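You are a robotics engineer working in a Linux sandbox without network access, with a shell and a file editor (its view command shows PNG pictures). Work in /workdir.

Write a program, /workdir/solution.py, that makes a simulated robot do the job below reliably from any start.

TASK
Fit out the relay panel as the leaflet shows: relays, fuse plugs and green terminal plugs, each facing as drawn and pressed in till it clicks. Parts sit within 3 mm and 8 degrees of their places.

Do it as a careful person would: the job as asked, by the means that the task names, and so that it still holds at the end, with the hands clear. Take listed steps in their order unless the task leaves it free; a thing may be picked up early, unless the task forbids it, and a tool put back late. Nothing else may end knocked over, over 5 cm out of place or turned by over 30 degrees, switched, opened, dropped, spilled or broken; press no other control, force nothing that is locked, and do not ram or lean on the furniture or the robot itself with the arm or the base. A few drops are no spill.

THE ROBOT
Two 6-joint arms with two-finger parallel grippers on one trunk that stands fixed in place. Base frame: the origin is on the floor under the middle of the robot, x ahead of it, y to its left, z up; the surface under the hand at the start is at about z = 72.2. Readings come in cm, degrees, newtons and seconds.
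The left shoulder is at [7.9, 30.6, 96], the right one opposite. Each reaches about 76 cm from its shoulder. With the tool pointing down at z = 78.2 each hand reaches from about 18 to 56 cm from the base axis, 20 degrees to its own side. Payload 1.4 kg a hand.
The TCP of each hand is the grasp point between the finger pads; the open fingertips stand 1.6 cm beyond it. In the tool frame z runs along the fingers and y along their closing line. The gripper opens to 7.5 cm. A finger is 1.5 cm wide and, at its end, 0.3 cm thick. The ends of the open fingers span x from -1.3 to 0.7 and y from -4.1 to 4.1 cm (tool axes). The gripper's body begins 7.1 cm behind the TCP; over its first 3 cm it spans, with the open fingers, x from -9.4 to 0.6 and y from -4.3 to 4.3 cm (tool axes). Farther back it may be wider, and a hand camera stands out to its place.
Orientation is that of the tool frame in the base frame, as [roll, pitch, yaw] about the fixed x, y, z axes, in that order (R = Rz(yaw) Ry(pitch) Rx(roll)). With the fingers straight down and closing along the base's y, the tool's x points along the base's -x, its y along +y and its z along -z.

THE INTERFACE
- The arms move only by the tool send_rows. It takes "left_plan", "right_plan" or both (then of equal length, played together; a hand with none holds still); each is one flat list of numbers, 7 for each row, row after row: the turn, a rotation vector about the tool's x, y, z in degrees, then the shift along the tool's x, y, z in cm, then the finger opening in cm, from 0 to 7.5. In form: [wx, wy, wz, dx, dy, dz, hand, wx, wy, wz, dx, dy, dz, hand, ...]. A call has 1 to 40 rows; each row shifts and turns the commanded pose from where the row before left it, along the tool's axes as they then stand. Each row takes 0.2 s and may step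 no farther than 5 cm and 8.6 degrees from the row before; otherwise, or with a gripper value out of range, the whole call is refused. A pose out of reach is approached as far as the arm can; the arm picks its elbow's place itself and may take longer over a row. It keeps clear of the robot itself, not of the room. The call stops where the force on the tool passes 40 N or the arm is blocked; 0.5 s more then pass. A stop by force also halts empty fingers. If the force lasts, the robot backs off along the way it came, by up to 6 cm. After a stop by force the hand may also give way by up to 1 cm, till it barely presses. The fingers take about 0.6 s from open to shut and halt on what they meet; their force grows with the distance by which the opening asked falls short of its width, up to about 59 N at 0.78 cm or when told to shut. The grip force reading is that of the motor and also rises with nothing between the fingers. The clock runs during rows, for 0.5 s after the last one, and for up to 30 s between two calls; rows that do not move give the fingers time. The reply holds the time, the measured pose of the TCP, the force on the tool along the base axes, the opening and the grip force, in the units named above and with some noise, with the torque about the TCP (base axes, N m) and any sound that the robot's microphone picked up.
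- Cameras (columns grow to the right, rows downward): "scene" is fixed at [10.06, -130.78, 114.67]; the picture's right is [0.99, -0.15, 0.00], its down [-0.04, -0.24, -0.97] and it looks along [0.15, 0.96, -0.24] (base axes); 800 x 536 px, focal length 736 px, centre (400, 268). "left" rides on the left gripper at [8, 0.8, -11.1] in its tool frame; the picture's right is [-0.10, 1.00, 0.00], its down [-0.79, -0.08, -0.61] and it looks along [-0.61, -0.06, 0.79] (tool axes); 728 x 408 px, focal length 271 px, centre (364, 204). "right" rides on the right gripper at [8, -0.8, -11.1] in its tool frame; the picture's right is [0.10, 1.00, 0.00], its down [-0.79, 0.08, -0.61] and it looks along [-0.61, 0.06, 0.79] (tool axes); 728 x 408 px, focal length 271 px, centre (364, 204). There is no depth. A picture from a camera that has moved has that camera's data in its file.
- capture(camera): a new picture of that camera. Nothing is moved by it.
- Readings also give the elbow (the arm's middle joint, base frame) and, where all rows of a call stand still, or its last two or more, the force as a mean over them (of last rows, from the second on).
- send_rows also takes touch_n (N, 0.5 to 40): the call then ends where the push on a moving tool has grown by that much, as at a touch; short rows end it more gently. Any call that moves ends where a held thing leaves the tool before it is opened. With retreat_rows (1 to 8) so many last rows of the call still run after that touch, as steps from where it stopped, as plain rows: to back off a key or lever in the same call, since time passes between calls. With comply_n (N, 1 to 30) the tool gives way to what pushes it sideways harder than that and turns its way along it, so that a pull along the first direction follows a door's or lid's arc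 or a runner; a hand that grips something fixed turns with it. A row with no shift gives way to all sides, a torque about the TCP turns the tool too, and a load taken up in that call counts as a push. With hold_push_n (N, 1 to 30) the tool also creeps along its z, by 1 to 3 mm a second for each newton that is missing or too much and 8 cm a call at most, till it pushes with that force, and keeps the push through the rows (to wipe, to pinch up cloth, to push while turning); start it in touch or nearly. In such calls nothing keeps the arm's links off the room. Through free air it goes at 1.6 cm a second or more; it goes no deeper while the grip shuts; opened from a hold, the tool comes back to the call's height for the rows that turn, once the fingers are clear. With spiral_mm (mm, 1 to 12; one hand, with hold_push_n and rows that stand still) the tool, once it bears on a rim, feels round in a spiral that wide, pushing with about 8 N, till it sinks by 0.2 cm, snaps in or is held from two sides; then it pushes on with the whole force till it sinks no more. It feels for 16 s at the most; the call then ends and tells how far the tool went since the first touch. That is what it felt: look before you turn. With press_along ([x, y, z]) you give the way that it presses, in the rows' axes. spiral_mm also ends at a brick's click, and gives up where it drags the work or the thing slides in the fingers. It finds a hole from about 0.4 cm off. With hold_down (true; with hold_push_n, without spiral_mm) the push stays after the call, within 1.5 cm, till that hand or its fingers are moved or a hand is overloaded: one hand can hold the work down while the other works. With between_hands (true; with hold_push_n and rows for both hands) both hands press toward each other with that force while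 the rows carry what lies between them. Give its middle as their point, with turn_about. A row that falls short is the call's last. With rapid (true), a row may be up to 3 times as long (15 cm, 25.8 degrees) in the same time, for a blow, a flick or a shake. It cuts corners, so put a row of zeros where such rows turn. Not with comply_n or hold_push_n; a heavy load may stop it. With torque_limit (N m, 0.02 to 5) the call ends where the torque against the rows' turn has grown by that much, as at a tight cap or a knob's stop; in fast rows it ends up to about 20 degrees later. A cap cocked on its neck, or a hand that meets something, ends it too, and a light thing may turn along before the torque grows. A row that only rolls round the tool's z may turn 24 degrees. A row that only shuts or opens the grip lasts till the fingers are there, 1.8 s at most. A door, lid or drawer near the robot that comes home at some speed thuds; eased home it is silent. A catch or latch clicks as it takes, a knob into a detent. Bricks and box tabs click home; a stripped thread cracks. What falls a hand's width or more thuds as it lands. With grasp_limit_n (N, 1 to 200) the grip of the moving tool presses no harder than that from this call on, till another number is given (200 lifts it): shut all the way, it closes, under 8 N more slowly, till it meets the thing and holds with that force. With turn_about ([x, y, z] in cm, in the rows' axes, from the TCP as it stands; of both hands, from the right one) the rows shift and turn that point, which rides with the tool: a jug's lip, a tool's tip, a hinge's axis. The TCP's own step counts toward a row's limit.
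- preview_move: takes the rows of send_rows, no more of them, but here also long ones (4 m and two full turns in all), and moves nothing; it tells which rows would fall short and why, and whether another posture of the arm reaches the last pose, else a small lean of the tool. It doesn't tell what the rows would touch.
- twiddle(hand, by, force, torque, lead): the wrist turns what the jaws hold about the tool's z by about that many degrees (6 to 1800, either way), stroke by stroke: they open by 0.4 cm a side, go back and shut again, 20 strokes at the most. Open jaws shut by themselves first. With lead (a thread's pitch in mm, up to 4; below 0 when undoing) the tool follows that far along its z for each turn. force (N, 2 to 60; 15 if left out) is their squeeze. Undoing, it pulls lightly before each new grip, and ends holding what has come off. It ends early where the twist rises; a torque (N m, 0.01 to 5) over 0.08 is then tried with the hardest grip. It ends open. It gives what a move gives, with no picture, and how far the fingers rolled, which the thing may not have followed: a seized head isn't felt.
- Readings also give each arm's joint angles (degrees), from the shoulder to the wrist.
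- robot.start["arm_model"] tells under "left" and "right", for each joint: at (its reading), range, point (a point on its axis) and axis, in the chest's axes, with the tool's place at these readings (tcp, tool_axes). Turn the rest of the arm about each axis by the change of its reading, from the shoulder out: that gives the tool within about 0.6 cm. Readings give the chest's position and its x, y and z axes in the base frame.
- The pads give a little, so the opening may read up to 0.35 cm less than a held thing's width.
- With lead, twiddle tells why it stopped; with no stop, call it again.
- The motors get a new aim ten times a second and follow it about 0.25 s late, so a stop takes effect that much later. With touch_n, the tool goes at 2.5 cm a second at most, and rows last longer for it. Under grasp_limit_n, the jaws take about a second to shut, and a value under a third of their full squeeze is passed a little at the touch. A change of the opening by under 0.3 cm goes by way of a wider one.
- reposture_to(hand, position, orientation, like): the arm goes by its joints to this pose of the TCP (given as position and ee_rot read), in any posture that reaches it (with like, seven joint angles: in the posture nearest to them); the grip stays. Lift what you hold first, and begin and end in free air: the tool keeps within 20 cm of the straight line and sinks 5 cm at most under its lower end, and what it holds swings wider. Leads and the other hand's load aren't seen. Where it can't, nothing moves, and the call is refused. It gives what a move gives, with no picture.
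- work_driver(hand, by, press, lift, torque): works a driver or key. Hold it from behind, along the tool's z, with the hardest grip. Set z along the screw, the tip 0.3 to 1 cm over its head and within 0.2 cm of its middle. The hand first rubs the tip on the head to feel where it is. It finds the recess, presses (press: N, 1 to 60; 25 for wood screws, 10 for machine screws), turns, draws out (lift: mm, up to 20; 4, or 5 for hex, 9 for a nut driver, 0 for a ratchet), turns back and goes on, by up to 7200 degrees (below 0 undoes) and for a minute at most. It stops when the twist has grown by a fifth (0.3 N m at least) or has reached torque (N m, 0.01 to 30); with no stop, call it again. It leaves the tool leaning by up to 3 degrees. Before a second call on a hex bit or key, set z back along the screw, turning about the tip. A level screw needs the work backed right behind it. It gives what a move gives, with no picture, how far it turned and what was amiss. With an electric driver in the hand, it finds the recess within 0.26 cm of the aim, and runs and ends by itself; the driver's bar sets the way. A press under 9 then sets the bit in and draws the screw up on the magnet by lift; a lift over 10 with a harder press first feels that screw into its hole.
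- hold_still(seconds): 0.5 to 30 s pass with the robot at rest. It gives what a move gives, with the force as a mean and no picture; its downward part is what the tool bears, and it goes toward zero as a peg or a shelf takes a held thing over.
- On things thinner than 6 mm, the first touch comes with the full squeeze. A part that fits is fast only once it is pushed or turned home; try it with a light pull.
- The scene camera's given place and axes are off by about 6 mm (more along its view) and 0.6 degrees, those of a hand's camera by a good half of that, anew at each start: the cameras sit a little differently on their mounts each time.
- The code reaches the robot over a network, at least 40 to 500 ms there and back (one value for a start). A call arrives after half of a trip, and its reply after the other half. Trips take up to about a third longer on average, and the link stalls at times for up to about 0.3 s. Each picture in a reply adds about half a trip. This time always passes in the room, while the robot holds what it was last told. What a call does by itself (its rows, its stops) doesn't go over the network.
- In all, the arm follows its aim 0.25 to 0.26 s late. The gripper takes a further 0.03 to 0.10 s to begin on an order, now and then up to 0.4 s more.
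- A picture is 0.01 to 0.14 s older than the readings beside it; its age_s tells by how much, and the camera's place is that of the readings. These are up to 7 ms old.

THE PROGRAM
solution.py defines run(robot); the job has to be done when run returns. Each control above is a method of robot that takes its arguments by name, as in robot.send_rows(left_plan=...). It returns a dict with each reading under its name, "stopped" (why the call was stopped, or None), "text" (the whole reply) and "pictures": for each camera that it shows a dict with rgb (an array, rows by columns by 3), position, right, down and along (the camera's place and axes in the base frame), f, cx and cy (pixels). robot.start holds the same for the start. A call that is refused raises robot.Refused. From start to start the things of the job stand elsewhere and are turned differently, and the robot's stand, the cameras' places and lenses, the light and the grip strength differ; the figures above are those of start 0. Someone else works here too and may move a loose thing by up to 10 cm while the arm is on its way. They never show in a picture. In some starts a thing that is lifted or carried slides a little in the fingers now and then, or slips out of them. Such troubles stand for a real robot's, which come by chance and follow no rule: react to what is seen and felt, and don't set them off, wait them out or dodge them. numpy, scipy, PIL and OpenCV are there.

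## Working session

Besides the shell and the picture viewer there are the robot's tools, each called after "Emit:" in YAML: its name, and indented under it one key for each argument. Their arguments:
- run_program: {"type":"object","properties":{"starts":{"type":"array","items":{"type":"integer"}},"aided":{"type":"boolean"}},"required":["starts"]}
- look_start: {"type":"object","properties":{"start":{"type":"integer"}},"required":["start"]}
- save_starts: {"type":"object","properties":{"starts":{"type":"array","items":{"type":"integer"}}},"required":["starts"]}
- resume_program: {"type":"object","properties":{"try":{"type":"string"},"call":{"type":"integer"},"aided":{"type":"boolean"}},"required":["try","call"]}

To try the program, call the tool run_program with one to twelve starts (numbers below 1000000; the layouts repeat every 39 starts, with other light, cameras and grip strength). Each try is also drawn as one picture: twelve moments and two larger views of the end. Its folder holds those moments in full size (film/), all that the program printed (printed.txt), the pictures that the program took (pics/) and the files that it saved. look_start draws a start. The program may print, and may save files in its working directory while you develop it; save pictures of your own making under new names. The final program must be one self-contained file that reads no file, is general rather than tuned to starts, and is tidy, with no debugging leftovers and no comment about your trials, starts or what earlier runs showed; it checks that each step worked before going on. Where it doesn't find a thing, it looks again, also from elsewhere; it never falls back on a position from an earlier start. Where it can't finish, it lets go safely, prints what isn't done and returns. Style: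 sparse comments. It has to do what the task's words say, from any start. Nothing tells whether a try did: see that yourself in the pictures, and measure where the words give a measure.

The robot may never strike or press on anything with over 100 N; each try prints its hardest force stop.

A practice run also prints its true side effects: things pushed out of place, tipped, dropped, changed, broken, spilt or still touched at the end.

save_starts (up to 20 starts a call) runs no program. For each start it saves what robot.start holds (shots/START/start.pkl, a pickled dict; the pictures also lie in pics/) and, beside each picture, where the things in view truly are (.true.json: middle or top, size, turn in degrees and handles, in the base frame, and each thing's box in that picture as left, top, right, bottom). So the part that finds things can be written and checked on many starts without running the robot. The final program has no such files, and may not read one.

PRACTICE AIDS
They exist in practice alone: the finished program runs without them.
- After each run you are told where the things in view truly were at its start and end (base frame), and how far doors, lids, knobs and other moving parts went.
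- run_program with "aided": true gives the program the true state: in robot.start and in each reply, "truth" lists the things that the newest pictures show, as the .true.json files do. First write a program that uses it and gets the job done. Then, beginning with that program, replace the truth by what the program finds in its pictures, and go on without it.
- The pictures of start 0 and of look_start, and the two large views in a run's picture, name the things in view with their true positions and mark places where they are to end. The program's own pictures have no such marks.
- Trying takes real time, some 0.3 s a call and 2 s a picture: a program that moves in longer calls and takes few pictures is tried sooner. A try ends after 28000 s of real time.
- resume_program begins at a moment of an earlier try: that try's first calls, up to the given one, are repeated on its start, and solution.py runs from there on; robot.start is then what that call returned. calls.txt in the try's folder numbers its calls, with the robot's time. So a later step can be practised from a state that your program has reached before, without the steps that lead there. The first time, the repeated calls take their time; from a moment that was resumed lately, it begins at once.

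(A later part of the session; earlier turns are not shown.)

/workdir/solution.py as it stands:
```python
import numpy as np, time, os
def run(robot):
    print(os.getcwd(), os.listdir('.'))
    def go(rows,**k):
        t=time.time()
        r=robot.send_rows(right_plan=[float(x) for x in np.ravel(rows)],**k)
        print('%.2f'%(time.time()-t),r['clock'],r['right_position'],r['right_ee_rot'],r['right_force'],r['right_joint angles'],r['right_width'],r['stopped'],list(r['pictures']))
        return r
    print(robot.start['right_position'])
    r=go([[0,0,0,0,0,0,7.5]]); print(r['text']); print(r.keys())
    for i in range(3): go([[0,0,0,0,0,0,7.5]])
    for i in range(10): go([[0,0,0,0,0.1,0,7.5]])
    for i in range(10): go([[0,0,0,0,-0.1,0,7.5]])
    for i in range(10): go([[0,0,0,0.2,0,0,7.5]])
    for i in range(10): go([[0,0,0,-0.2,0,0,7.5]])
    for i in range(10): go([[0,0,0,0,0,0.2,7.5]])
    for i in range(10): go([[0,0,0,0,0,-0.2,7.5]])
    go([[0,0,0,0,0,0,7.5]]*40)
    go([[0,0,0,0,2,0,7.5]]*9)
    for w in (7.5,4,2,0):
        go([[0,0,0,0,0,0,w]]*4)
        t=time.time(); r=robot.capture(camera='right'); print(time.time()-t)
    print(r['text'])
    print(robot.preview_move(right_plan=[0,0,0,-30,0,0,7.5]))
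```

Emit:
run_program:
  starts: [0]
  aided: true

```text
start 0: the program ran to its end; ended at 71 s after 75 calls; force stops 0; side effects: none; picture: runs/003_start0/film.png
truly, at the start (base frame, cm): relay panel middle [39.9, -9.0, 74.2], turned -77.0 degrees; orange relay middle [40.7, 16.5, 74.4], turned 85.0 degrees; blue relay middle [26.2, 32.8, 75.1], turned -68.0 degrees; blue relay middle [42.1, 8.7, 74.4], turned -61.0 degrees; orange relay middle [55.9, 17.7, 74.4], turned -112.0 degrees; purple relay middle [25.3, -11.0, 74.4], turned -112.0 degrees; red fuse plug middle [21.4, -39.5, 72.8], turned 107.0 degrees; yellow fuse plug middle [40.1, -24.5, 72.8], turned 99.0 degrees; three way terminal plug middle [50.7, -41.0, 73.0], turned 171.0 degrees; five way terminal plug middle [41.6, -47.4, 73.0], turned -111.0 degrees; four way terminal plug middle [54.4, -35.5, 73.0], turned 164.0 degrees; fuse strip middle [41.3, -31.8, 72.9], turned -86.0 degrees; plug strip middle [32.5, -34.5, 72.9], turned -90.0 degrees; relay strip middle [30.1, 23.1, 72.9], turned -68.0 degrees; leaflet middle [68.1, -12.2, 85.5], turned -81.0 degrees
truly, at the end (base frame, cm): relay panel middle [39.9, -9.0, 74.2], turned -77.0 degrees; orange relay middle [40.7, 16.5, 74.4], turned 85.0 degrees; blue relay middle [26.2, 32.8, 75.1], turned -68.0 degrees; blue relay middle [42.1, 8.7, 74.4], turned -61.0 degrees; orange relay middle [55.9, 17.7, 74.4], turned -112.0 degrees; purple relay middle [25.3, -11.0, 74.4], turned -112.0 degrees; red fuse plug middle [21.4, -39.5, 72.8], turned 107.0 degrees; yellow fuse plug middle [40.1, -24.5, 72.8], turned 99.0 degrees; three way terminal plug middle [50.7, -41.0, 73.0], turned 171.0 degrees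; five way terminal plug middle [41.6, -47.4, 73.0], turned -111.0 degrees; four way terminal plug middle [54.4, -35.5, 73.0], turned 164.0 degrees; relay strip middle [30.1, 23.1, 72.9], turned -68.0 degrees; fuse strip middle [41.3, -31.8, 72.9], turned -86.0 degrees; plug strip middle [32.5, -34.5, 72.9], turned -90.0 degrees; leaflet middle [68.1, -12.2, 85.5], turned -81.0 degrees
.2, 29.2] 0.0 None []
0.736849308013916
taken
{'stopped': None, 'text': 'right hand would fall short: row 1 (row 1: joint 4 at its end (1 is at the shoulder); short by 22.8 cm and 0.0 degrees; no clear posture reaches the last pose from here)', 'right hand would fall short': 'row 1 (row 1: joint 4 at its end (1 is at the shoulder); short by 22.8 cm and 0.0 degrees; no clear posture reaches the last pose from here)', 'truth': [{'name': 'relay panel', 'centre': [39.9, -9.0, 74.2], 'size': [25.0, 17.0, 4.0], 'yaw': -77.0, 'tilt': 0, 'foot_top_z': [72.2, 76.2]}, {'name': 'orange relay', 'centre': [40.7, 16.5, 74.4], 'size': [2.2, 2.8, 4.4], 'yaw': 85.0, 'tilt': 0, 'foot_top_z': [72.2, 76.5]}, {'name': 'blue relay', 'centre': [26.2, 32.8, 75.1], 'size': [2.2, 2.8, 4.4], 'yaw': -68.0, 'tilt': 0, 'foot_top_z': [72.9, 77.2]}, {'name': 'blue relay', 'centre': [42.1, 8.7, 74.4], 'size': [2.2, 2.8, 4.4], 'yaw': -61.0, 'tilt': 0, 'foot_top_z': [72.2, 76.5]}, {'name': 'orange relay', 'centre': [55.9, 17.7, 74.4], 'size': [2.2, 2.8, 4.4], 'yaw': -112.0, 'tilt': 0, 'foot_top_z': [72.2, 76.5]}, {'name': 'purple relay', 'centre': [25.3, -11.0, 74.4], 'size': [2.2, 2.8, 4.4], 'yaw': -112.0, 'tilt': 0, 'foot_top_z': [72.2, 76.5]}, {'name': 'red fuse plug', 'centre': [21.4, -39.5, 72.8], 'size': [1.3, 3.0, 3.2], 'yaw': 107.0, 'tilt': 90, 'foot_top_z': [72.2, 73.5]}, {'name': 'yellow fuse plug', 'centre': [40.1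, -24.5, 72.8], 'size': [1.3, 3.0, 3.2], 'yaw': 99.0, 'tilt': 90, 'foot_top_z': [72.2, 73.5]}, {'name': 'three way terminal plug', 'centre': [50.7, -41.0, 73.0], 'size': [1.5, 1.6, 2.6], 'yaw': 171.0, 'tilt': 90, 'foot_top_z': [72.2, 73.8]}, {'name': 'five way terminal plug', 'centre': [41.6, -47.4, 73.0], 'size': [2.5, 1.6, 2.6], 'yaw': -111.0, 'tilt': 90, 'foot_top_z': [72.2, 73.8]}, {'name': 'four way terminal plug', 'centre': [54.4, -35.5, 73.0], 'size': [2.0, 1.6, 2.6], 'yaw': 164.0, 'tilt': 90, 'foot_top_z': [72.2, 73.8]}, {'name': 'relay strip', 'centre': [30.1, 23.1, 72.9], 'size': [26.0, 5.2, 1.4], 'yaw': -68.0, 'tilt': 0, 'foot_top_z': [72.2, 73.6]}, {'name': 'fuse strip', 'centre': [41.3, -31.8, 72.9], 'size': [10.0, 5.2, 1.4], 'yaw': -86.0, 'tilt': 0, 'foot_top_z': [72.2, 73.6]}, {'name': 'plug strip', 'centre': [32.5, -34.5, 72.9], 'size': [17.4, 5.2, 1.4], 'yaw': -90.0, 'tilt': 0, 'foot_top_z': [72.2, 73.6]}, {'name': 'leaflet', 'centre': [68.1, -12.2, 85.5], 'size': [42.0, 19.3, 26.5], 'yaw': -81.0, 'tilt': 0, 'foot_top_z': [72.2, 98.7]}], 'pictures': {}}
```

```bash
cd /workdir; ls runs/003_start0 runs/003_start0/pics; cut -c1-250 runs/003_start0/printed.txt | head -110; head -5 runs/003_start0/calls.txt
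```

```text
runs/003_start0:
calls.txt
film
film.png
pics
printed.txt
solution.py

runs/003_start0/pics:
000_left.json
000_left.png
000_right.json
000_right.png
000_scene.json
000_scene.png
078_right.json
078_right.png
081_right.json
081_right.png
083_right.json
083_right.png
085_right.json
085_right.png
/workdir/runs/003_start0 ['.link', 'solution.py', 'printed.txt', 'pics']
[36.2, -27.71, 95.02]
0.50 0.8 [36.2, -27.72, 95.02] [179.4, 0.1, -179.6] [0.8, 0.3, 0.8] [3.5, 16.5, 0.0, 92.4, 71.0, 89.4, 3.1] 7.5 None []
clock: 0.8
left_position: [29.96, 39.64, 98.63]
left_ee_rot: [-179.8, -0.8, -179.5]
left_force: [-0.3, 0.7, 0.6]
left_mean force: [-0.01, -0.07, 0.14]
left_moment: [-0.02, 0.02, 0.03]
left_width: 7.5
left_gripper_force: 0.0
left_joint angles: [-18.8, 6.7, 0.0, 96.2, 77.9, 90.0, -18.3]
left_elbow: [10.8, 31.6, 122.22]
right_position: [36.2, -27.72, 95.02]
right_ee_rot: [179.4, 0.1, -179.6]
right_force: [0.8, 0.3, 0.8]
right_mean force: [0.2, -0.04, 0.01]
right_moment: [0.0, -0.01, -0.04]
right_width: 7.5
right_gripper_force: 0.0
right_joint angles: [3.5, 16.5, 0.0, 92.4, 71.0, 89.4, 3.1]
right_elbow: [15.51, -29.4, 121.3]
right joints allow a turn about the tool's z of: [120.0, -120.0]
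chest position: [-0.0, -0.0, 96.02]
chest axes: [[1.0, 0.0, 0.0], [0.0, 1.0, 0.0], [0.0, 0.0, 1.0]]
dict_keys(['stopped', 'text', 'clock', 'left_position', 'left_ee_rot', 'left_force', 'left_mean force', 'left_moment', 'left_width', 'left_gripper_force', 'left_joint angles', 'left_elbow', 'right_position', 'right_ee_rot', 'right_force', 'right_mean
0.50 1.6 [36.2, -27.72, 95.02] [179.4, 0.1, -179.6] [-0.6, 0.8, 0.1] [3.5, 16.5, 0.0, 92.4, 71.0, 89.4, 3.1] 7.5 None []
0.44 2.5 [36.2, -27.72, 95.02] [179.4, 0.1, -179.6] [-0.6, -0.1, -0.8] [3.5, 16.5, 0.0, 92.4, 71.0, 89.4, 3.1] 7.5 None []
0.45 3.3 [36.2, -27.72, 95.02] [179.4, 0.1, -179.6] [-1.2, -0.1, -0.1] [3.5, 16.5, 0.0, 92.4, 71.0, 89.4, 3.1] 7.5 None []
0.45 4.1 [36.2, -27.69, 95.01] [179.4, 0.1, -179.5] [0.5, -0.3, -0.2] [3.6, 16.5, 0.0, 92.4, 71.0, 89.4, 3.1] 7.5 None []
0.46 4.9 [36.2, -27.67, 95.01] [179.4, 0.1, -179.5] [-0.3, -0.6, -0.6] [3.6, 16.5, 0.0, 92.4, 71.0, 89.4, 3.1] 7.5 None []
0.45 5.8 [36.18, -27.65, 95.05] [179.4, 0.1, -179.5] [-1.3, -0.4, 0.6] [3.7, 16.5, 0.0, 92.4, 71.0, 89.4, 3.2] 7.5 None []
1.05 6.6 [36.18, -27.53, 95.01] [179.4, 0.1, -179.3] [-0.7, -1.2, -0.9] [3.9, 16.5, 0.0, 92.4, 71.0, 89.4, 3.2] 7.5 None []
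0.45 7.4 [36.18, -27.44, 95.03] [179.4, 0.1, -179.2] [-2.0, -1.1, -1.1] [4.1, 16.5, 0.0, 92.4, 71.0, 89.4, 3.2] 7.5 None []
0.47 8.2 [36.16, -27.32, 95.03] [179.4, 0.1, -179.2] [-2.0, -1.8, -0.5] [4.2, 16.5, 0.0, 92.4, 71.0, 89.4, 3.4] 7.5 None []
0.44 9.1 [36.15, -27.19, 95.02] [179.4, 0.1, -179.2] [-0.8, 0.0, -1.2] [4.4, 16.5, 0.0, 92.4, 71.0, 89.4, 3.6] 7.5 None []
0.43 9.9 [36.16, -27.11, 95.05] [179.4, 0.1, -179.2] [-0.7, -1.2, -0.2] [4.6, 16.5, 0.0, 92.4, 71.0, 89.4, 3.8] 7.5 None []
0.44 10.7 [36.13, -27.03, 95.01] [179.4, 0.1, -179.2] [-1.5, -1.0, -0.7] [4.7, 16.5, 0.0, 92.4, 71.0, 89.4, 4.0] 7.5 None []
0.44 11.5 [36.13, -26.89, 95.03] [179.4, 0.1, -179.2] [-0.9, -1.1, -0.3] [4.9, 16.5, 0.0, 92.4, 71.0, 89.4, 4.2] 7.5 None []
1.02 12.3 [36.13, -26.88, 95.04] [179.4, 0.1, -179.3] [-0.7, -0.3, 0.1] [4.9, 16.5, 0.0, 92.4, 71.0, 89.4, 4.2] 7.5 None []
0.44 13.2 [36.14, -26.94, 95.04] [179.4, 0.1, -179.3] [-0.1, 0.8, 0.1] [4.8, 16.5, 0.0, 92.4, 71.0, 89.4, 4.2] 7.5 None []
0.44 14.0 [36.17, -27.04, 95.02] [179.4, 0.2, -179.4] [1.4, 0.5, 1.2] [4.7, 16.5, 0.0, 92.4, 70.9, 89.4, 4.1] 7.5 None []
0.43 14.8 [36.17, -27.08, 95.02] [179.4, 0.2, -179.5] [0.8, 0.4, 1.2] [4.6, 16.5, 0.0, 92.4, 70.9, 89.4, 4.1] 7.5 None []
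0.43 15.6 [36.15, -27.09, 95.03] [179.4, 0.1, -179.5] [0.2, 1.0, 0.6] [4.6, 16.5, 0.0, 92.4, 71.0, 89.4, 4.1] 7.5 None []
0.44 16.5 [36.16, -27.1, 95.03] [179.4, 0.1, -179.5] [-1.4, 0.4, 0.2] [4.6, 16.5, 0.0, 92.4, 71.0, 89.4, 4.1] 7.5 None []
0.44 17.3 [36.15, -27.2, 95.03] [179.4, 0.1, -179.7] [0.6, 1.5, 0.5] [4.4, 16.5, 0.0, 92.4, 71.0, 89.4, 4.1] 7.5 None []
0.96 18.1 [36.18, -27.31, 95.05] [179.4, 0.2, -179.8] [1.7, 1.0, 1.3] [4.2, 16.5, 0.0, 92.4, 70.9, 89.4, 4.0] 7.5 None []
0.44 18.9 [36.17, -27.38, 95.06] [179.4, 0.1, -179.9] [0.7, 1.2, 0.9] [4.0, 16.5, 0.0, 92.4, 71.0, 89.4, 4.0] 7.5 None []
0.46 19.8 [36.2, -27.48, 95.04] [179.4, 0.2, -179.9] [1.4, 2.3, 0.9] [3.9, 16.5, 0.0, 92.4, 70.9, 89.4, 3.8] 7.5 None []
0.44 20.6 [36.15, -27.55, 95.01] [179.4, 0.0, -179.9] [3.6, 1.0, 1.9] [3.8, 16.4, 0.0, 92.5, 70.9, 89.4, 3.7] 7.5 None []
0.45 21.4 [35.94, -27.58, 94.87] [179.4, -0.4, -179.9] [5.4, 2.1, 1.7] [3.8, 16.4, 0.0, 92.9, 71.0, 89.4, 3.7] 7.5 None []
0.45 22.2 [35.79, -27.57, 94.74] [179.5, -0.7, -179.9] [5.4, 1.8, 1.5] [3.8, 16.4, 0.0, 93.3, 71.0, 89.4, 3.7] 7.5 None []
0.46 23.0 [35.58, -27.58, 94.63] [179.5, -1.1, -179.9] [7.0, 1.1, 1.3] [3.8, 16.3, 0.0, 93.8, 71.0, 89.4, 3.7] 7.5 None []
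1.00 23.9 [35.35, -27.61, 94.66] [179.5, -1.0, -179.9] [5.8, 1.3, 0.5] [3.8, 15.8, 0.0, 94.3, 70.9, 89.4, 3.7] 7.5 None []
0.46 24.7 [35.16, -27.61, 94.72] [179.5, -0.9, -179.9] [5.7, 1.1, 1.1] [3.8, 15.3, 0.0, 94.9, 70.8, 89.4, 3.7] 7.5 None []
0.46 25.5 [34.92, -27.62, 94.67] [179.5, -1.0, -179.9] [6.2, 1.1, 1.1] [3.8, 14.8, 0.0, 95.5, 70.7, 89.4, 3.7] 7.5 None []
0.50 26.3 [34.73, -27.65, 94.67] [179.5, -1.0, -179.9] [5.6, 0.5, 1.8] [3.8, 14.4, 0.0, 96.1, 70.5, 89.4, 3.7] 7.5 None []
0.46 27.2 [34.5, -27.67, 94.65] [179.5, -1.0, -179.9] [6.1, 1.4, 1.3] [3.8, 13.9, 0.0, 96.7, 70.4, 89.4, 3.7] 7.5 None []
0.46 28.0 [34.24, -27.65, 94.79] [179.5, -0.9, -179.9] [5.1, 0.6, 0.9] [3.9, 13.3, 0.0, 97.2, 70.3, 89.4, 3.7] 7.5 None []
0.50 28.8 [34.25, -27.67, 94.77] [179.5, -0.9, -179.9] [2.9, 0.2, 1.4] [3.8, 13.3, 0.0, 97.3, 70.3, 89.4, 3.7] 7.5 None []
0.98 29.6 [34.23, -27.66, 94.76] [179.5, -0.9, -179.9] [0.5, -0.2, -1.5] [3.8, 13.3, 0.0, 97.3, 70.3, 89.4, 3.7] 7.5 None []
0.47 30.5 [34.23, -27.67, 94.75] [179.5, -0.9, -179.9] [-2.2, 0.9, -2.2] [3.8, 13.3, 0.0, 97.3, 70.3, 89.4, 3.7] 7.5 None []
0.45 31.3 [34.47, -27.67, 94.88] [179.5, -0.5, -179.9] [-4.2, 0.6, -2.1] [3.8, 13.3, 0.0, 96.9, 70.3, 89.4, 3.7] 7.5 None []
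0.44 32.1 [34.78, -27.65, 95.13] [179.4, 0.2, -179.9] [-5.7, 0.0, -2.0] [3.8, 13.3, 0.0, 96.2, 70.2, 89.4, 3.7] 7.5 None []
0.45 32.9 [35.0, -27.65, 95.13] [179.4, 0.3, -179.9] [-5.9, 0.7, -1.4] [3.7, 13.7, 0.0, 95.7, 70.2, 89.4, 3.6] 7.5 None []
0.44 33.7 [35.21, -27.66, 95.08] [179.4, 0.4, -179.9] [-6.6, 0.5, -1.6] [3.7, 14.0, 0.0, 95.3, 70.2, 89.4, 3.6] 7.5 None []
0.46 34.6 [35.52, -27.63, 95.05] [179.4, 0.5, -179.9] [-6.0, 0.8, -2.3] [3.7, 14.6, 0.0, 94.6, 70.2, 89.4, 3.6] 7.5 None []
1.00 35.4 [35.77, -27.62, 95.09] [179.4, 0.6, -179.9] [-6.2, 0.5, -2.4] [3.7, 15.0, 0.0, 94.0, 70.3, 89.4, 3.6] 7.5 None []
0.45 36.2 [35.93, -27.59, 95.09] [179.4, 0.6, -179.9] [-5.6, 0.6, -1.3] [3.7, 15.4, 0.0, 93.5, 70.4, 89.4, 3.6] 7.5 None []
0.45 37.0 [35.96, -27.58, 94.96] [179.4, 0.4, -179.9] [-6.5, -0.4, -2.7] [3.8, 15.7, 0.0, 93.5, 70.3, 89.4, 3.6] 7.5 None []
0.45 37.9 [35.99, -27.6, 94.95] [179.4, 0.5, -179.9] [-5.3, 0.1, -1.0] [3.7, 15.7, 0.0, 93.5, 70.3, 89.4, 3.6] 7.5 None []
0.45 38.7 [36.02, -27.59, 94.95] [179.4, 0.6, -179.9] [-2.3, -0.6, 0.9] [3.7, 15.7, 0.0, 93.5, 70.2, 89.4, 3.6] 7.5 None []
0.45 39.5 [36.17, -27.6, 94.89] [179.4, 0.9, -179.9] [-1.5, 0.4, 1.7] [3.7, 15.7, 0.0, 93.5, 69.8, 89.4, 3.6] 7.5 None []
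0.45 40.3 [36.31, -27.56, 94.87] [179.3, 1.2, -179.9] [-0.4, 0.7, 2.6] [3.7, 15.7, 0.0, 93.5, 69.5, 89.4, 3.6] 7.5 None []
0.98 41.2 [36.33, -27.61, 94.61] [179.3, 1.2, -179.9] [0.2, -0.4, 2.6] [3.7, 15.9, 0.0, 93.9, 68.9, 89.4, 3.6] 7.5 None []
0.45 42.0 [36.26, -27.56, 94.37] [179.4, 1.1, -179.9] [-0.6, 1.0, 2.2] [3.7, 15.9, 0.0, 94.5, 68.5, 89.4, 3.6] 7.5 None []
0.45 42.8 [36.34, -27.59, 94.26] [179.3, 1.2, -179.9] [0.1, 1.1, 1.7] [3.7, 15.9, 0.0, 94.7, 68.1, 89.4, 3.6] 7.5 None []
0.46 43.6 [36.24, -27.61, 94.03] [179.4, 1.1, -179.9] [0.0, 0.6, 2.9] [3.7, 15.9, 0.0, 95.3, 67.7, 89.4, 3.6] 7.5 None []
0.47 44.4 [36.27, -27.58, 93.85] [179.3, 1.2, -179.9] [-0.2, 0.3, 2.6] [3.7, 15.9, 0.0, 95.7, 67.2, 89.4, 3.6] 7.5 None []
0.46 45.3 [36.3, -27.57, 93.8] [179.4, 1.2, -179.9] [-0.4, 0.5, 1.4] [3.7, 16.0, 0.0, 95.7, 67.1, 89.4, 3.6] 7.5 None []
0.47 46.1 [36.26, -27.59, 93.8] [179.4, 1.1, -179.9] [-2.2, 0.2, 0.9] [3.7, 16.0, 0.0, 95.7, 67.2, 89.4, 3.6] 7.5 None []
1.00 46.9 [36.16, -27.61, 93.81] [179.4, 0.8, -179.9] [-5.6, -0.4, -1.8] [3.7, 16.0, 0.0, 95.6, 67.5, 89.4, 3.6] 7.5 None []
0.47 47.8 [36.04, -27.62, 93.86] [179.4, 0.6, -179.9] [-5.7, 0.4, -0.6] [3.7, 16.0, 0.0, 95.6, 67.8, 89.4, 3.6] 7.5 None []
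0.51 48.6 [35.94, -27.56, 93.95] [179.4, 0.3, -179.8] [-6.2, 0.2, -2.1] [3.8, 16.0, 0.0, 95.4, 68.2, 89.4, 3.6] 7.5 None []
0.49 49.4 [35.9, -27.58, 94.1] [179.4, 0.2, -179.8] [-4.9, -0.5, -3.4] [3.8, 16.0, 0.0, 95.1, 68.6, 89.4, 3.6] 7.5 None []
0.45 50.2 [36.01, -27.63, 94.3] [179.4, 0.3, -179.9] [-4.7, -0.3, -2.4] [3.7, 16.0, 0.0, 94.6, 69.0, 89.4, 3.6] 7.5 None []
0.50 51.0 [35.98, -27.62, 94.51] [179.4, 0.2, -179.9] [-4.7, 0.3, -2.5] [3.7, 16.0, 0.0, 94.2, 69.5, 89.4, 3.6] 7.5 None []
0.51 51.9 [36.0, -27.6, 94.65] [179.4, 0.2, -179.9] [-5.2, -0.8, -2.5] [3.7, 16.0, 0.0, 93.8, 69.9, 89.4, 3.6] 7.5 None []
0.99 52.7 [35.92, -27.59, 94.76] [179.4, 0.1, -179.9] [-4.1, -0.2, -2.9] [3.8, 16.0, 0.0, 93.6, 70.3, 89.4, 3.6] 7.5 None []
3.84 61.3 [36.07, -27.58, 94.98] [179.4, 0.3, -179.8] [-3.3, -0.8, -3.1] [3.8, 16.0, 0.0, 93.1, 70.6, 89.4, 3.6] 7.5 None []
1.85 63.7 [35.98, -9.78, 95.29] [178.4, 0.8, -178.5] [-7.1, -3.6, -3.1] [30.2, 27.3, 0.0, 76.6, 74.6, 89.0, 28.7] 7.5 None []
0.75 65.2 [35.84, -9.79, 95.39] [178.6, 0.5, -178.9] [-6.2, -4.3, -1.7] [30.2, 27.3, 0.0, 76.4, 75.2, 89.0, 29.2] 7.5 None []
0.9346408843994141
0.97 67.0 [35.88, -9.79, 95.4] [178.8, 0.6, -178.9] [-7.0, -4.3, -1.9] [30.3, 27.4, 0.0, 76.3, 75.2, 89.3, 29.3] 4.0 None []
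1.0426177978515625
0.84 68.8 [35.94, -9.79, 95.4] [178.8, 0.6, -179.0] [-5.4, -3.6, -1.8] [30.2, 27.5, 0.0, 76.2, 75.2, 89.2, 29.2] 2.0 None []
0.7342298030853271
0.84 70.6 [35.96, -9.8, 95.4] [178.8, 0.6, -179.0] [-5.1, -2.8, -1.6] [30.2, 27.5, 0.0, 76.2, 75.2, 89.2, 29.2] 0.0 None []
0.736849308013916
taken
{'stopped': None, 'text': 'right hand would fall short: row 1 (row 1: joint 4 at its end (1 is at the shoulder); short by 22.8 cm and 0.0 degrees; no clear posture reaches the last pose from here)', 'right hand would fall short': 'row 1 (row 1: joint
1 0.8 s send_rows
2 1.6 s send_rows
3 2.5 s send_rows
4 3.3 s send_rows
5 4.1 s send_rows
```

```bash
cd /workdir; cat > mont.py <<'E'
import cv2,numpy as np,sys
def mont(ims,cols,path,scale=1.0):
    ims=[cv2.imread(i) if isinstance(i,str) else i for i in ims]
    if scale!=1: ims=[cv2.resize(i,None,fx=scale,fy=scale,interpolation=cv2.INTER_CUBIC if scale>1 else cv2.INTER_AREA) for i in ims]
    h=max(i.shape[0] for i in ims);w=max(i.shape[1] for i in ims)
    rows=(len(ims)+cols-1)//cols
    out=np.zeros((rows*h,cols*w,3),np.uint8)
    for k,i in enumerate(ims): out[k//cols*h:k//cols*h+i.shape[0],k%cols*w:k%cols*w+i.shape[1]]=i
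    cv2.imwrite(path,out)
if __name__=='__main__':
    mont(sys.argv[3:],int(sys.argv[1]),'v/a.png',float(sys.argv[2]))
E
python3 mont.py 2 1 runs/003_start0/pics/0[78]*png
```

```text
(no output)
```

View /workdir/v/a.png

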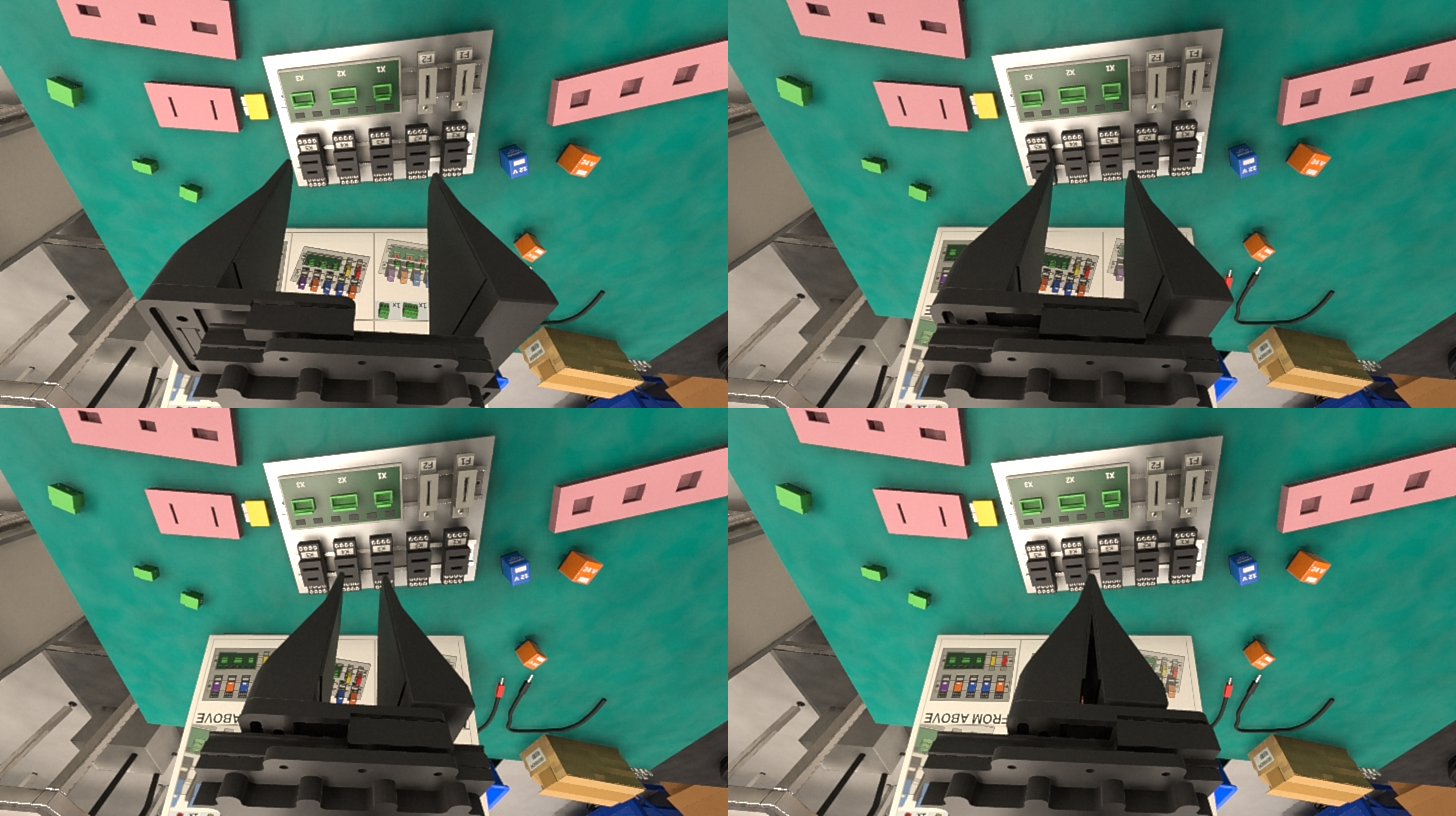

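```bash
mkdir -p /workdir/dev; cd /workdir; cat > dev/kin.py <<'E'
import numpy as np, cv2, pickle, time
from scipy.spatial.transform import Rotation as Rot
SIDE={'left':1.0,'right':-1.0}
def rot(v): return cv2.Rodrigues(np.asarray(v,float))[0]
def rotd(ax,deg): return rot(np.radians(deg)*np.asarray(ax,float))
def rvec(R): return Rot.from_matrix(R).as_rotvec()
def pose(R=np.eye(3),p=(0,0,0)):
    T=np.eye(4);T[:3,:3]=R;T[:3,3]=p;return T
def inv(T): return pose(T[:3,:3].T,-T[:3,:3].T@T[:3,3])
X,Y,Z=np.eye(3)
LINKS=np.array([[0,0,0],[2,0,0],[0,0,26.4],[24.5,0,6],[7.4,0,0],[0,0,0.]])
AXES=np.array([Z,Y,Y,Y,Z,X])
FLANGE=pose(np.array([[0,0,1.],[0,1,0],[-1,0,0]]),(16.625,0,-4.4))
LO=np.radians([-140,-88,-76,-88,-88,-118]);HI=np.radians([140,118,85,88,88,118])
def base(h): return np.array([6,30*SIDE[h],96.])
def frames(h,q):
    T=pose(p=base(h));out=[]
    for l,a,x in zip(LINKS,AXES,q):
        T=T@pose(rot(a*x),l);out.append(T)
    return out+[T@FLANGE]
def fk(h,q): return frames(h,q)[-1]
def ik(h,T,margin=0):
    R=T[:3,:3];w=T[:3,3]-4.4*R[:,0]-16.625*R[:,2]-base(h)
    q1=np.arctan2(w[1],w[0]);M=rot(-Z*q1)@R@FLANGE[:3,:3].T
    q5=np.arcsin(np.clip(M[1,0],-1,1));ph=np.arctan2(-M[2,0],M[0,0]);q6=np.arctan2(-M[1,2],M[1,1])
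    a=np.hypot(w[0],w[1])-2-7.4*np.cos(ph);b=w[2]+7.4*np.sin(ph)
    l1,l2=26.4,np.hypot(24.5,6)
    c=(a*a+b*b-l1*l1-l2*l2)/(2*l1*l2)
    if abs(c)>1: return None
    e=np.arccos(c);q2=np.arctan2(a,b)-np.arctan2(l2*np.sin(e),l1+l2*c)
    q3=e-np.arctan2(24.5,6)
    q=np.array([q1,q2,q3,ph-q2-q3,q5,q6])
    m=np.radians(margin)
    return q if np.all(q>LO+m) and np.all(q<HI-m) else None
def readpose(r,h): return pose(Rot.from_euler('xyz',r[h+'_ee_rot'],degrees=True).as_matrix(),r[h+'_position'])
def readq(r,h):
    a=r[h+'_joint angles'];s=-SIDE[h]
    return np.radians([s*a[0],a[1],a[3]-90,a[4],-s*(a[5]-90),s*a[6]])
DOWN=np.diag([-1.,1,-1])
def camT(h):
    s=-SIDE[h]
    R=np.array([[.1*s,.995,0],[-.79,.079*s,-.608],[-.605,.0605*s,.794]]).T
    u,_,v=np.linalg.svd(R)
    return pose(u@v,(8,-.8*s,-11.1))
class Bot:
    def __init__(s,robot):
        s.r=robot;s.last=robot.start;s.log=[]
        s.cmd={h:readpose(s.last,h) for h in SIDE};s.w={h:s.last[h+'_width'] for h in SIDE}
    def send(s,h,Ts,w=None,**k):
        if w is not None: s.w[h]=w
        for i in range(0,len(Ts),40):
            rows=[]
            for T in Ts[i:i+40]:
                D=inv(s.cmd[h])@T;s.cmd[h]=T
                rows+=[*np.degrees(rvec(D[:3,:3])),*D[:3,3],s.w[h]]
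            s.last=r=s.r.send_rows(**{h+'_plan':[float(x) for x in rows]},**k)
            s.log.append(dict(kind='move',h=h,cmd=s.cmd[h],r=r,k=k))
            if r['stopped']:
                print('STOP',r['stopped']);s.cmd[h]=readpose(r,h);break
        return r
    def path(s,h,T,step=4,turn=7.5):
        a,b=ik(h,s.cmd[h],-5),ik(h,T,-1)
        n=1
        while True:
            Ts=[s.cmd[h]]+[fk(h,a+(b-a)*(i+1)/n) for i in range(n)]
            D=[inv(u)@v for u,v in zip(Ts,Ts[1:])]
            if all(np.linalg.norm(d[:3,3])<step and np.linalg.norm(rvec(d[:3,:3]))<np.radians(turn) for d in D): return Ts[1:]
            n+=1
    def line(s,h,T,step=2,turn=6):
        A=s.cmd[h];w=rvec(A[:3,:3].T@T[:3,:3]);d=T[:3,3]-A[:3,3]
        n=int(max(np.linalg.norm(d)/step,np.degrees(np.linalg.norm(w))/turn))+1
        return [pose(A[:3,:3]@rot(w*i/n),A[:3,3]+d*i/n) for i in range(1,n+1)]
    def go(s,h,T,w=None,still=1):
        if ik(h,T) is None: print('no ik',h,T[:3,3]);return None
        return s.send(h,s.path(h,T)+[T]*still,w)
    def snap(s,c,tag=''):
        r=s.r.capture(camera=c)
        s.log.append(dict(kind='pic',h=c,tag=tag,r=s.last,pic=r['pictures'][c],truth=r.get('truth')))
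        return r
    def save(s): pickle.dump(s.log,open('log.pkl','wb'))
def lookat(h,target,dist,yaw,pitch,roll=0,px=(0,0)):
    R=rotd(Z,yaw)@DOWN@rotd(X,roll)@rotd(Y,pitch)
    C=camT(h);d=np.array([px[0]/271,px[1]/271,1]);d/=np.linalg.norm(d)
    return pose(R,np.asarray(target)-R@(C[:3,3]+C[:3,:3]@d*dist))
E
python3 - <<'E'
import sys;sys.path.insert(0,'dev')
from kin import *
np.set_printoptions(precision=4,suppress=True)
for h in SIDE:
  Cs=[]
  for s in range(39):
    d=pickle.load(open(f'shots/{s}/start.pkl','rb'))
    p=d['pictures'][h];m=d['arm_model'][h]
    T=pose(np.array(m['tool_axes']).T,np.array(m['tcp'])+[0,0,96])
    Cs.append(inv(T)@pose(np.array([p['right'],p['down'],p['along']]).T,p['position']))
    if s<2: print(np.degrees(ik(h,readpose(d,h))-readq(d,h)), fk(h,readq(d,h))[:3,3]-d[h+'_position'])
  print(np.mean(Cs,0),np.std(Cs,0),camT(h))
print((DOWN@rotd(Y,20))[:,2])
E
```

```text
[ 0.0095  0.0194 -0.0046  0.0075  0.0614  0.0076] [ 0.0077 -0.0213  0.0043]
[-0.0005  0.0232 -0.0306  0.0227  0.0111  0.0005] [-0.0013 -0.0044 -0.0003]
[[ -0.0976  -0.7871  -0.6091   8.0378]
 [  0.9952  -0.0771  -0.0598   0.786 ]
 [  0.0001  -0.6121   0.7908 -11.0992]
 [  0.       0.       0.       1.    ]] [[0.0009 0.0006 0.0008 0.0551]
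 [0.0001 0.0008 0.0011 0.0174]
 [0.001  0.0008 0.0006 0.0542]
 [0.     0.     0.     0.    ]] [[ -0.0998  -0.79    -0.605    8.    ]
 [  0.995   -0.0792  -0.0606   0.8   ]
 [ -0.      -0.608    0.7939 -11.1   ]
 [  0.       0.       0.       1.    ]]
[-0.0473  0.0023  0.0008 -0.0359 -0.0064  0.0528] [-0.0166  0.0218  0.0041]
[-0.0099  0.0106 -0.0512  0.0591  0.0654 -0.0094] [-0.0057 -0.0113 -0.0139]
[[  0.0974  -0.7871  -0.6091   8.0456]
 [  0.9952   0.0771   0.0596  -0.787 ]
 [  0.      -0.612    0.7908 -11.1642]
 [  0.       0.       0.       1.    ]] [[0.0009 0.0006 0.0008 0.068 ]
 [0.0001 0.0009 0.0011 0.0686]
 [0.001  0.0008 0.0006 0.037 ]
 [0.     0.     0.     0.    ]] [[  0.0998  -0.79    -0.605    8.    ]
 [  0.995    0.0792   0.0606  -0.8   ]
 [  0.      -0.608    0.7939 -11.1   ]
 [  0.       0.       0.       1.    ]]
[-0.342   0.     -0.9397]
```

```bash
cd /workdir; cat > dev/e1.py <<'E'
def run(robot):
    b=Bot(robot)
    tr={t['name']:t for t in robot.start['truth']}
    c=np.array(tr['relay panel']['centre'])
    def view(h,tgt,dist,yaw,pitch,tag,px=(0,-70),zmin=79.5,roll=0):
        T=lookat(h,tgt,dist,yaw,pitch,roll,px=px)
        if T[2,3]<zmin: T[2,3]=zmin
        if ik(h,T,2) is None: print('skip',h,tag,yaw,pitch);return
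        U=T.copy();U[2,3]+=4
        V=b.cmd[h].copy();V[2,3]+=4
        if b.cmd[h][2,3]<82 and ik(h,V) is not None: b.go(h,V,still=0)
        if T[2,3]<82 and ik(h,U) is not None: b.go(h,U,still=0)
        b.go(h,T,still=2);b.snap(h,tag)
    a=np.radians(tr['relay panel']['yaw']);ex=np.array([np.cos(a),np.sin(a),0]);ey=np.cross(Z,ex)
    home={h:b.cmd[h].copy() for h in SIDE}
    for yaw,pitch in((13,20),(13,0),(13,-25),(-30,10),(-70,0),(60,10),(100,10),(100,-20),(135,0)):
        view('right',c,24,yaw,pitch,'panel')
    for u,v in((8,-4),(2,-4),(-7,-4),(-6,4),(0,4),(7,4)):
        for yaw,pitch in((13,15),(13,-25),(100,0),(-60,-15)):
            view('right',c+u*ex+v*ey,16,yaw,pitch,'close',px=(0,-100))
    for n in ('yellow fuse plug','five way terminal plug','four way terminal plug','three way terminal plug','red fuse plug','purple relay'):
        for yaw,pitch in((-80,-15),(0,-20),(0,10),(80,-15)):
            p=np.array(tr[n]['centre']);y0=np.degrees(np.arctan2(p[1]+30,p[0]-6))
            view('right',p,15,yaw+y0,pitch,n,px=(0,-110),zmin=77.5 if 'relay' not in n else 80)
    b.go('right',home['right'])
    l=np.array(tr['leaflet']['centre']);a=np.radians(tr['leaflet']['yaw']);lx=np.array([np.cos(a),np.sin(a),0]);ly=np.cross(Z,lx)
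    for u,v,z in((13,-6,78),(0,-6,78),(-13,-6,78),(-13,0,89),(0,0,89),(13,0,89)):
        p=l+u*lx+v*ly;p[2]=z
        view('right',p,19,9,-45 if z<80 else -55,'leaflet',px=(0,-110),zmin=82)
    b.go('right',home['right'])
    for yaw,pitch in((-50,-15),(-110,0),(-150,0),(10,-15)):
        view('left',c-4*ex,22,yaw,pitch,'panel')
    b.go('left',home['left'])
    G=np.array([32,-4,92.])
    b.go('right',pose(DOWN,G))
    view('left',G+[2,0,5],26,-90,-60,'grip',px=(0,-70))
    for yaw in (-45,0,45,90,135):
        for w in (7.5,1.5):
            b.go('right',pose(rotd(Z,yaw)@DOWN,G),w,still=3);b.snap('left','grip')
    b.save()
E
cat dev/kin.py dev/e1.py > solution.py
```

```text
(no output)
```

Emit:
run_program:
  starts: [0]
  aided: true

```text
start 0: the program ran to its end; ended at 328 s after 227 calls; force stops 0; side effects: none; picture: runs/004_start0/film.png
truly, at the start (base frame, cm): relay panel middle [39.9, -9.0, 74.2], turned -77.0 degrees; orange relay middle [40.7, 16.5, 74.4], turned 85.0 degrees; blue relay middle [26.2, 32.8, 75.1], turned -68.0 degrees; blue relay middle [42.1, 8.7, 74.4], turned -61.0 degrees; orange relay middle [55.9, 17.7, 74.4], turned -112.0 degrees; purple relay middle [25.3, -11.0, 74.4], turned -112.0 degrees; red fuse plug middle [21.4, -39.5, 72.8], turned 107.0 degrees; yellow fuse plug middle [40.1, -24.5, 72.8], turned 99.0 degrees; three way terminal plug middle [50.7, -41.0, 73.0], turned 171.0 degrees; five way terminal plug middle [41.6, -47.4, 73.0], turned -111.0 degrees; four way terminal plug middle [54.4, -35.5, 73.0], turned 164.0 degrees; fuse strip middle [41.3, -31.8, 72.9], turned -86.0 degrees; plug strip middle [32.5, -34.5, 72.9], turned -90.0 degrees; relay strip middle [30.1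, 23.1, 72.9], turned -68.0 degrees; leaflet middle [68.1, -12.2, 85.5], turned -81.0 degrees
truly, at the end (base frame, cm): relay panel middle [39.9, -9.0, 74.2], turned -77.0 degrees; orange relay middle [40.7, 16.5, 74.4], turned 85.0 degrees; blue relay middle [26.2, 32.8, 75.1], turned -68.0 degrees; blue relay middle [42.1, 8.7, 74.4], turned -61.0 degrees; orange relay middle [55.9, 17.7, 74.4], turned -112.0 degrees; purple relay middle [25.3, -11.0, 74.4], turned -112.0 degrees; red fuse plug middle [21.4, -39.5, 72.8], turned 107.0 degrees; yellow fuse plug middle [40.1, -24.5, 72.8], turned 99.0 degrees; three way terminal plug middle [50.7, -41.0, 73.0], turned 171.0 degrees; five way terminal plug middle [41.6, -47.4, 73.0], turned -111.0 degrees; four way terminal plug middle [54.4, -35.5, 73.0], turned 164.0 degrees; relay strip middle [30.1, 23.1, 72.9], turned -68.0 degrees; fuse strip middle [41.3, -31.8, 72.9], turned -86.0 degrees; plug strip middle [32.5, -34.5, 72.9], turned -90.0 degrees; leaflet middle [68.1, -12.2, 85.5], turned -81.0 degrees
skip right panel 13 20
skip right close 13 15
skip right close 13 15
skip right close 13 15
skip right close 13 15
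skip right four way terminal plug -6.483073692897238 10
skip right three way terminal plug -13.824932278174515 10
```

```bash
cd /workdir; cat > dev/u.py <<'E'
import sys;sys.path[:0]=['/workdir','/workdir/dev']
from kin import *
from mont import mont
np.set_printoptions(precision=3,suppress=True,linewidth=160)
def load(run):
    import glob
    return pickle.load(open(glob.glob(f'/workdir/runs/{run:03d}_*/log.pkl')[0],'rb'))
def pics(L,tag=None): return [e for e in L if e['kind']=='pic' and (tag is None or e['tag'] in tag)]
def bgr(e): return np.ascontiguousarray(e['pic']['rgb'][:,:,::-1])
def cam(e):
    p=e['pic'];u,_,v=np.linalg.svd(np.array([p['right'],p['down'],p['along']]).T);return pose(u@v,p['position'])
def proj(C,P,f=271.2,c=(364,204)):
    Q=(np.asarray(P,float)-C[:3,3])@C[:3,:3];return Q[...,:2]/Q[...,2:]*f+c
E
python3 - <<'E'
import sys;sys.path.insert(0,'dev')
from u import *
L=load(4)
mont([bgr(e)[::-1,::-1][110:,100:630].copy() for e in pics(L,['leaflet'])],2,'v/a.png',1.7)
E
```

```text
(no output)
```

View /workdir/v/a.png

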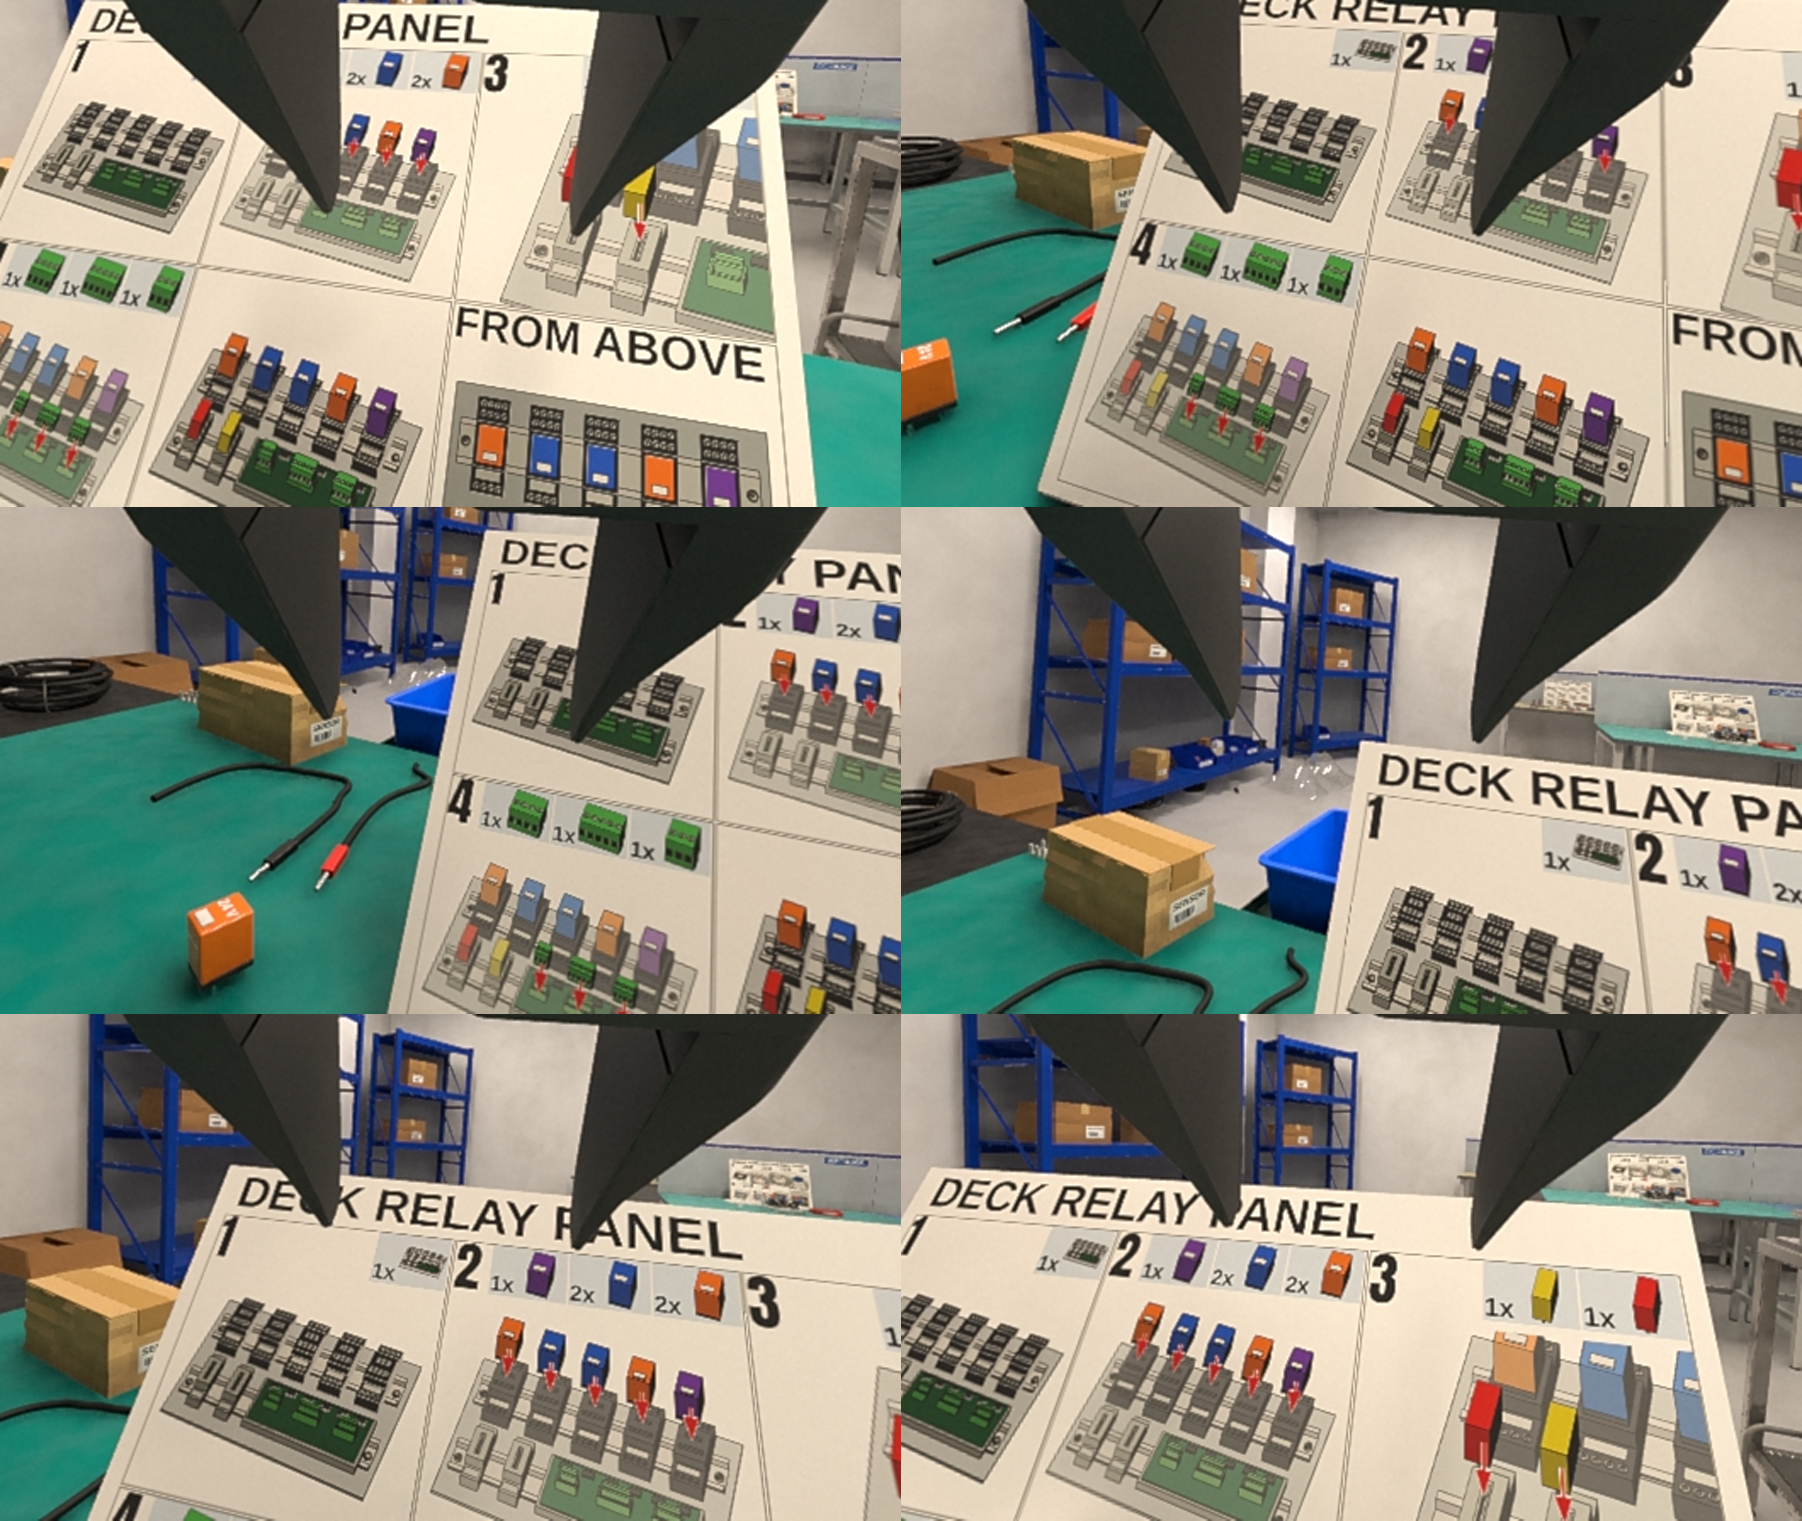

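```bash
cd /workdir; python3 - <<'E'
import sys;sys.path.insert(0,'dev')
from u import *
L=load(4)
P=pics(L,['close'])
print(len(P))
mont([bgr(P[i])[::-1,::-1][130:,130:600].copy() for i in (0,4,5,9,11,14)],2,'v/a.png',2)
ims=[]
for e in pics(L):
    t=[t for t in e['truth'] if t['name']==e['tag']]
    if t and 'leaf' not in e['tag']:
        u,v=proj(cam(e),t[0]['centre']).astype(int);v=max(v,60)
        ims.append(bgr(e)[v-60:v+60,u-60:u+60][::-1,::-1].copy())
mont(ims,6,'v/b.png',2.6)
mont([bgr(e)[::-1,::-1][60:,130:600].copy() for e in pics(L,['grip'])[1:]],4,'v/c.png',1)
E
```

```text
20
```

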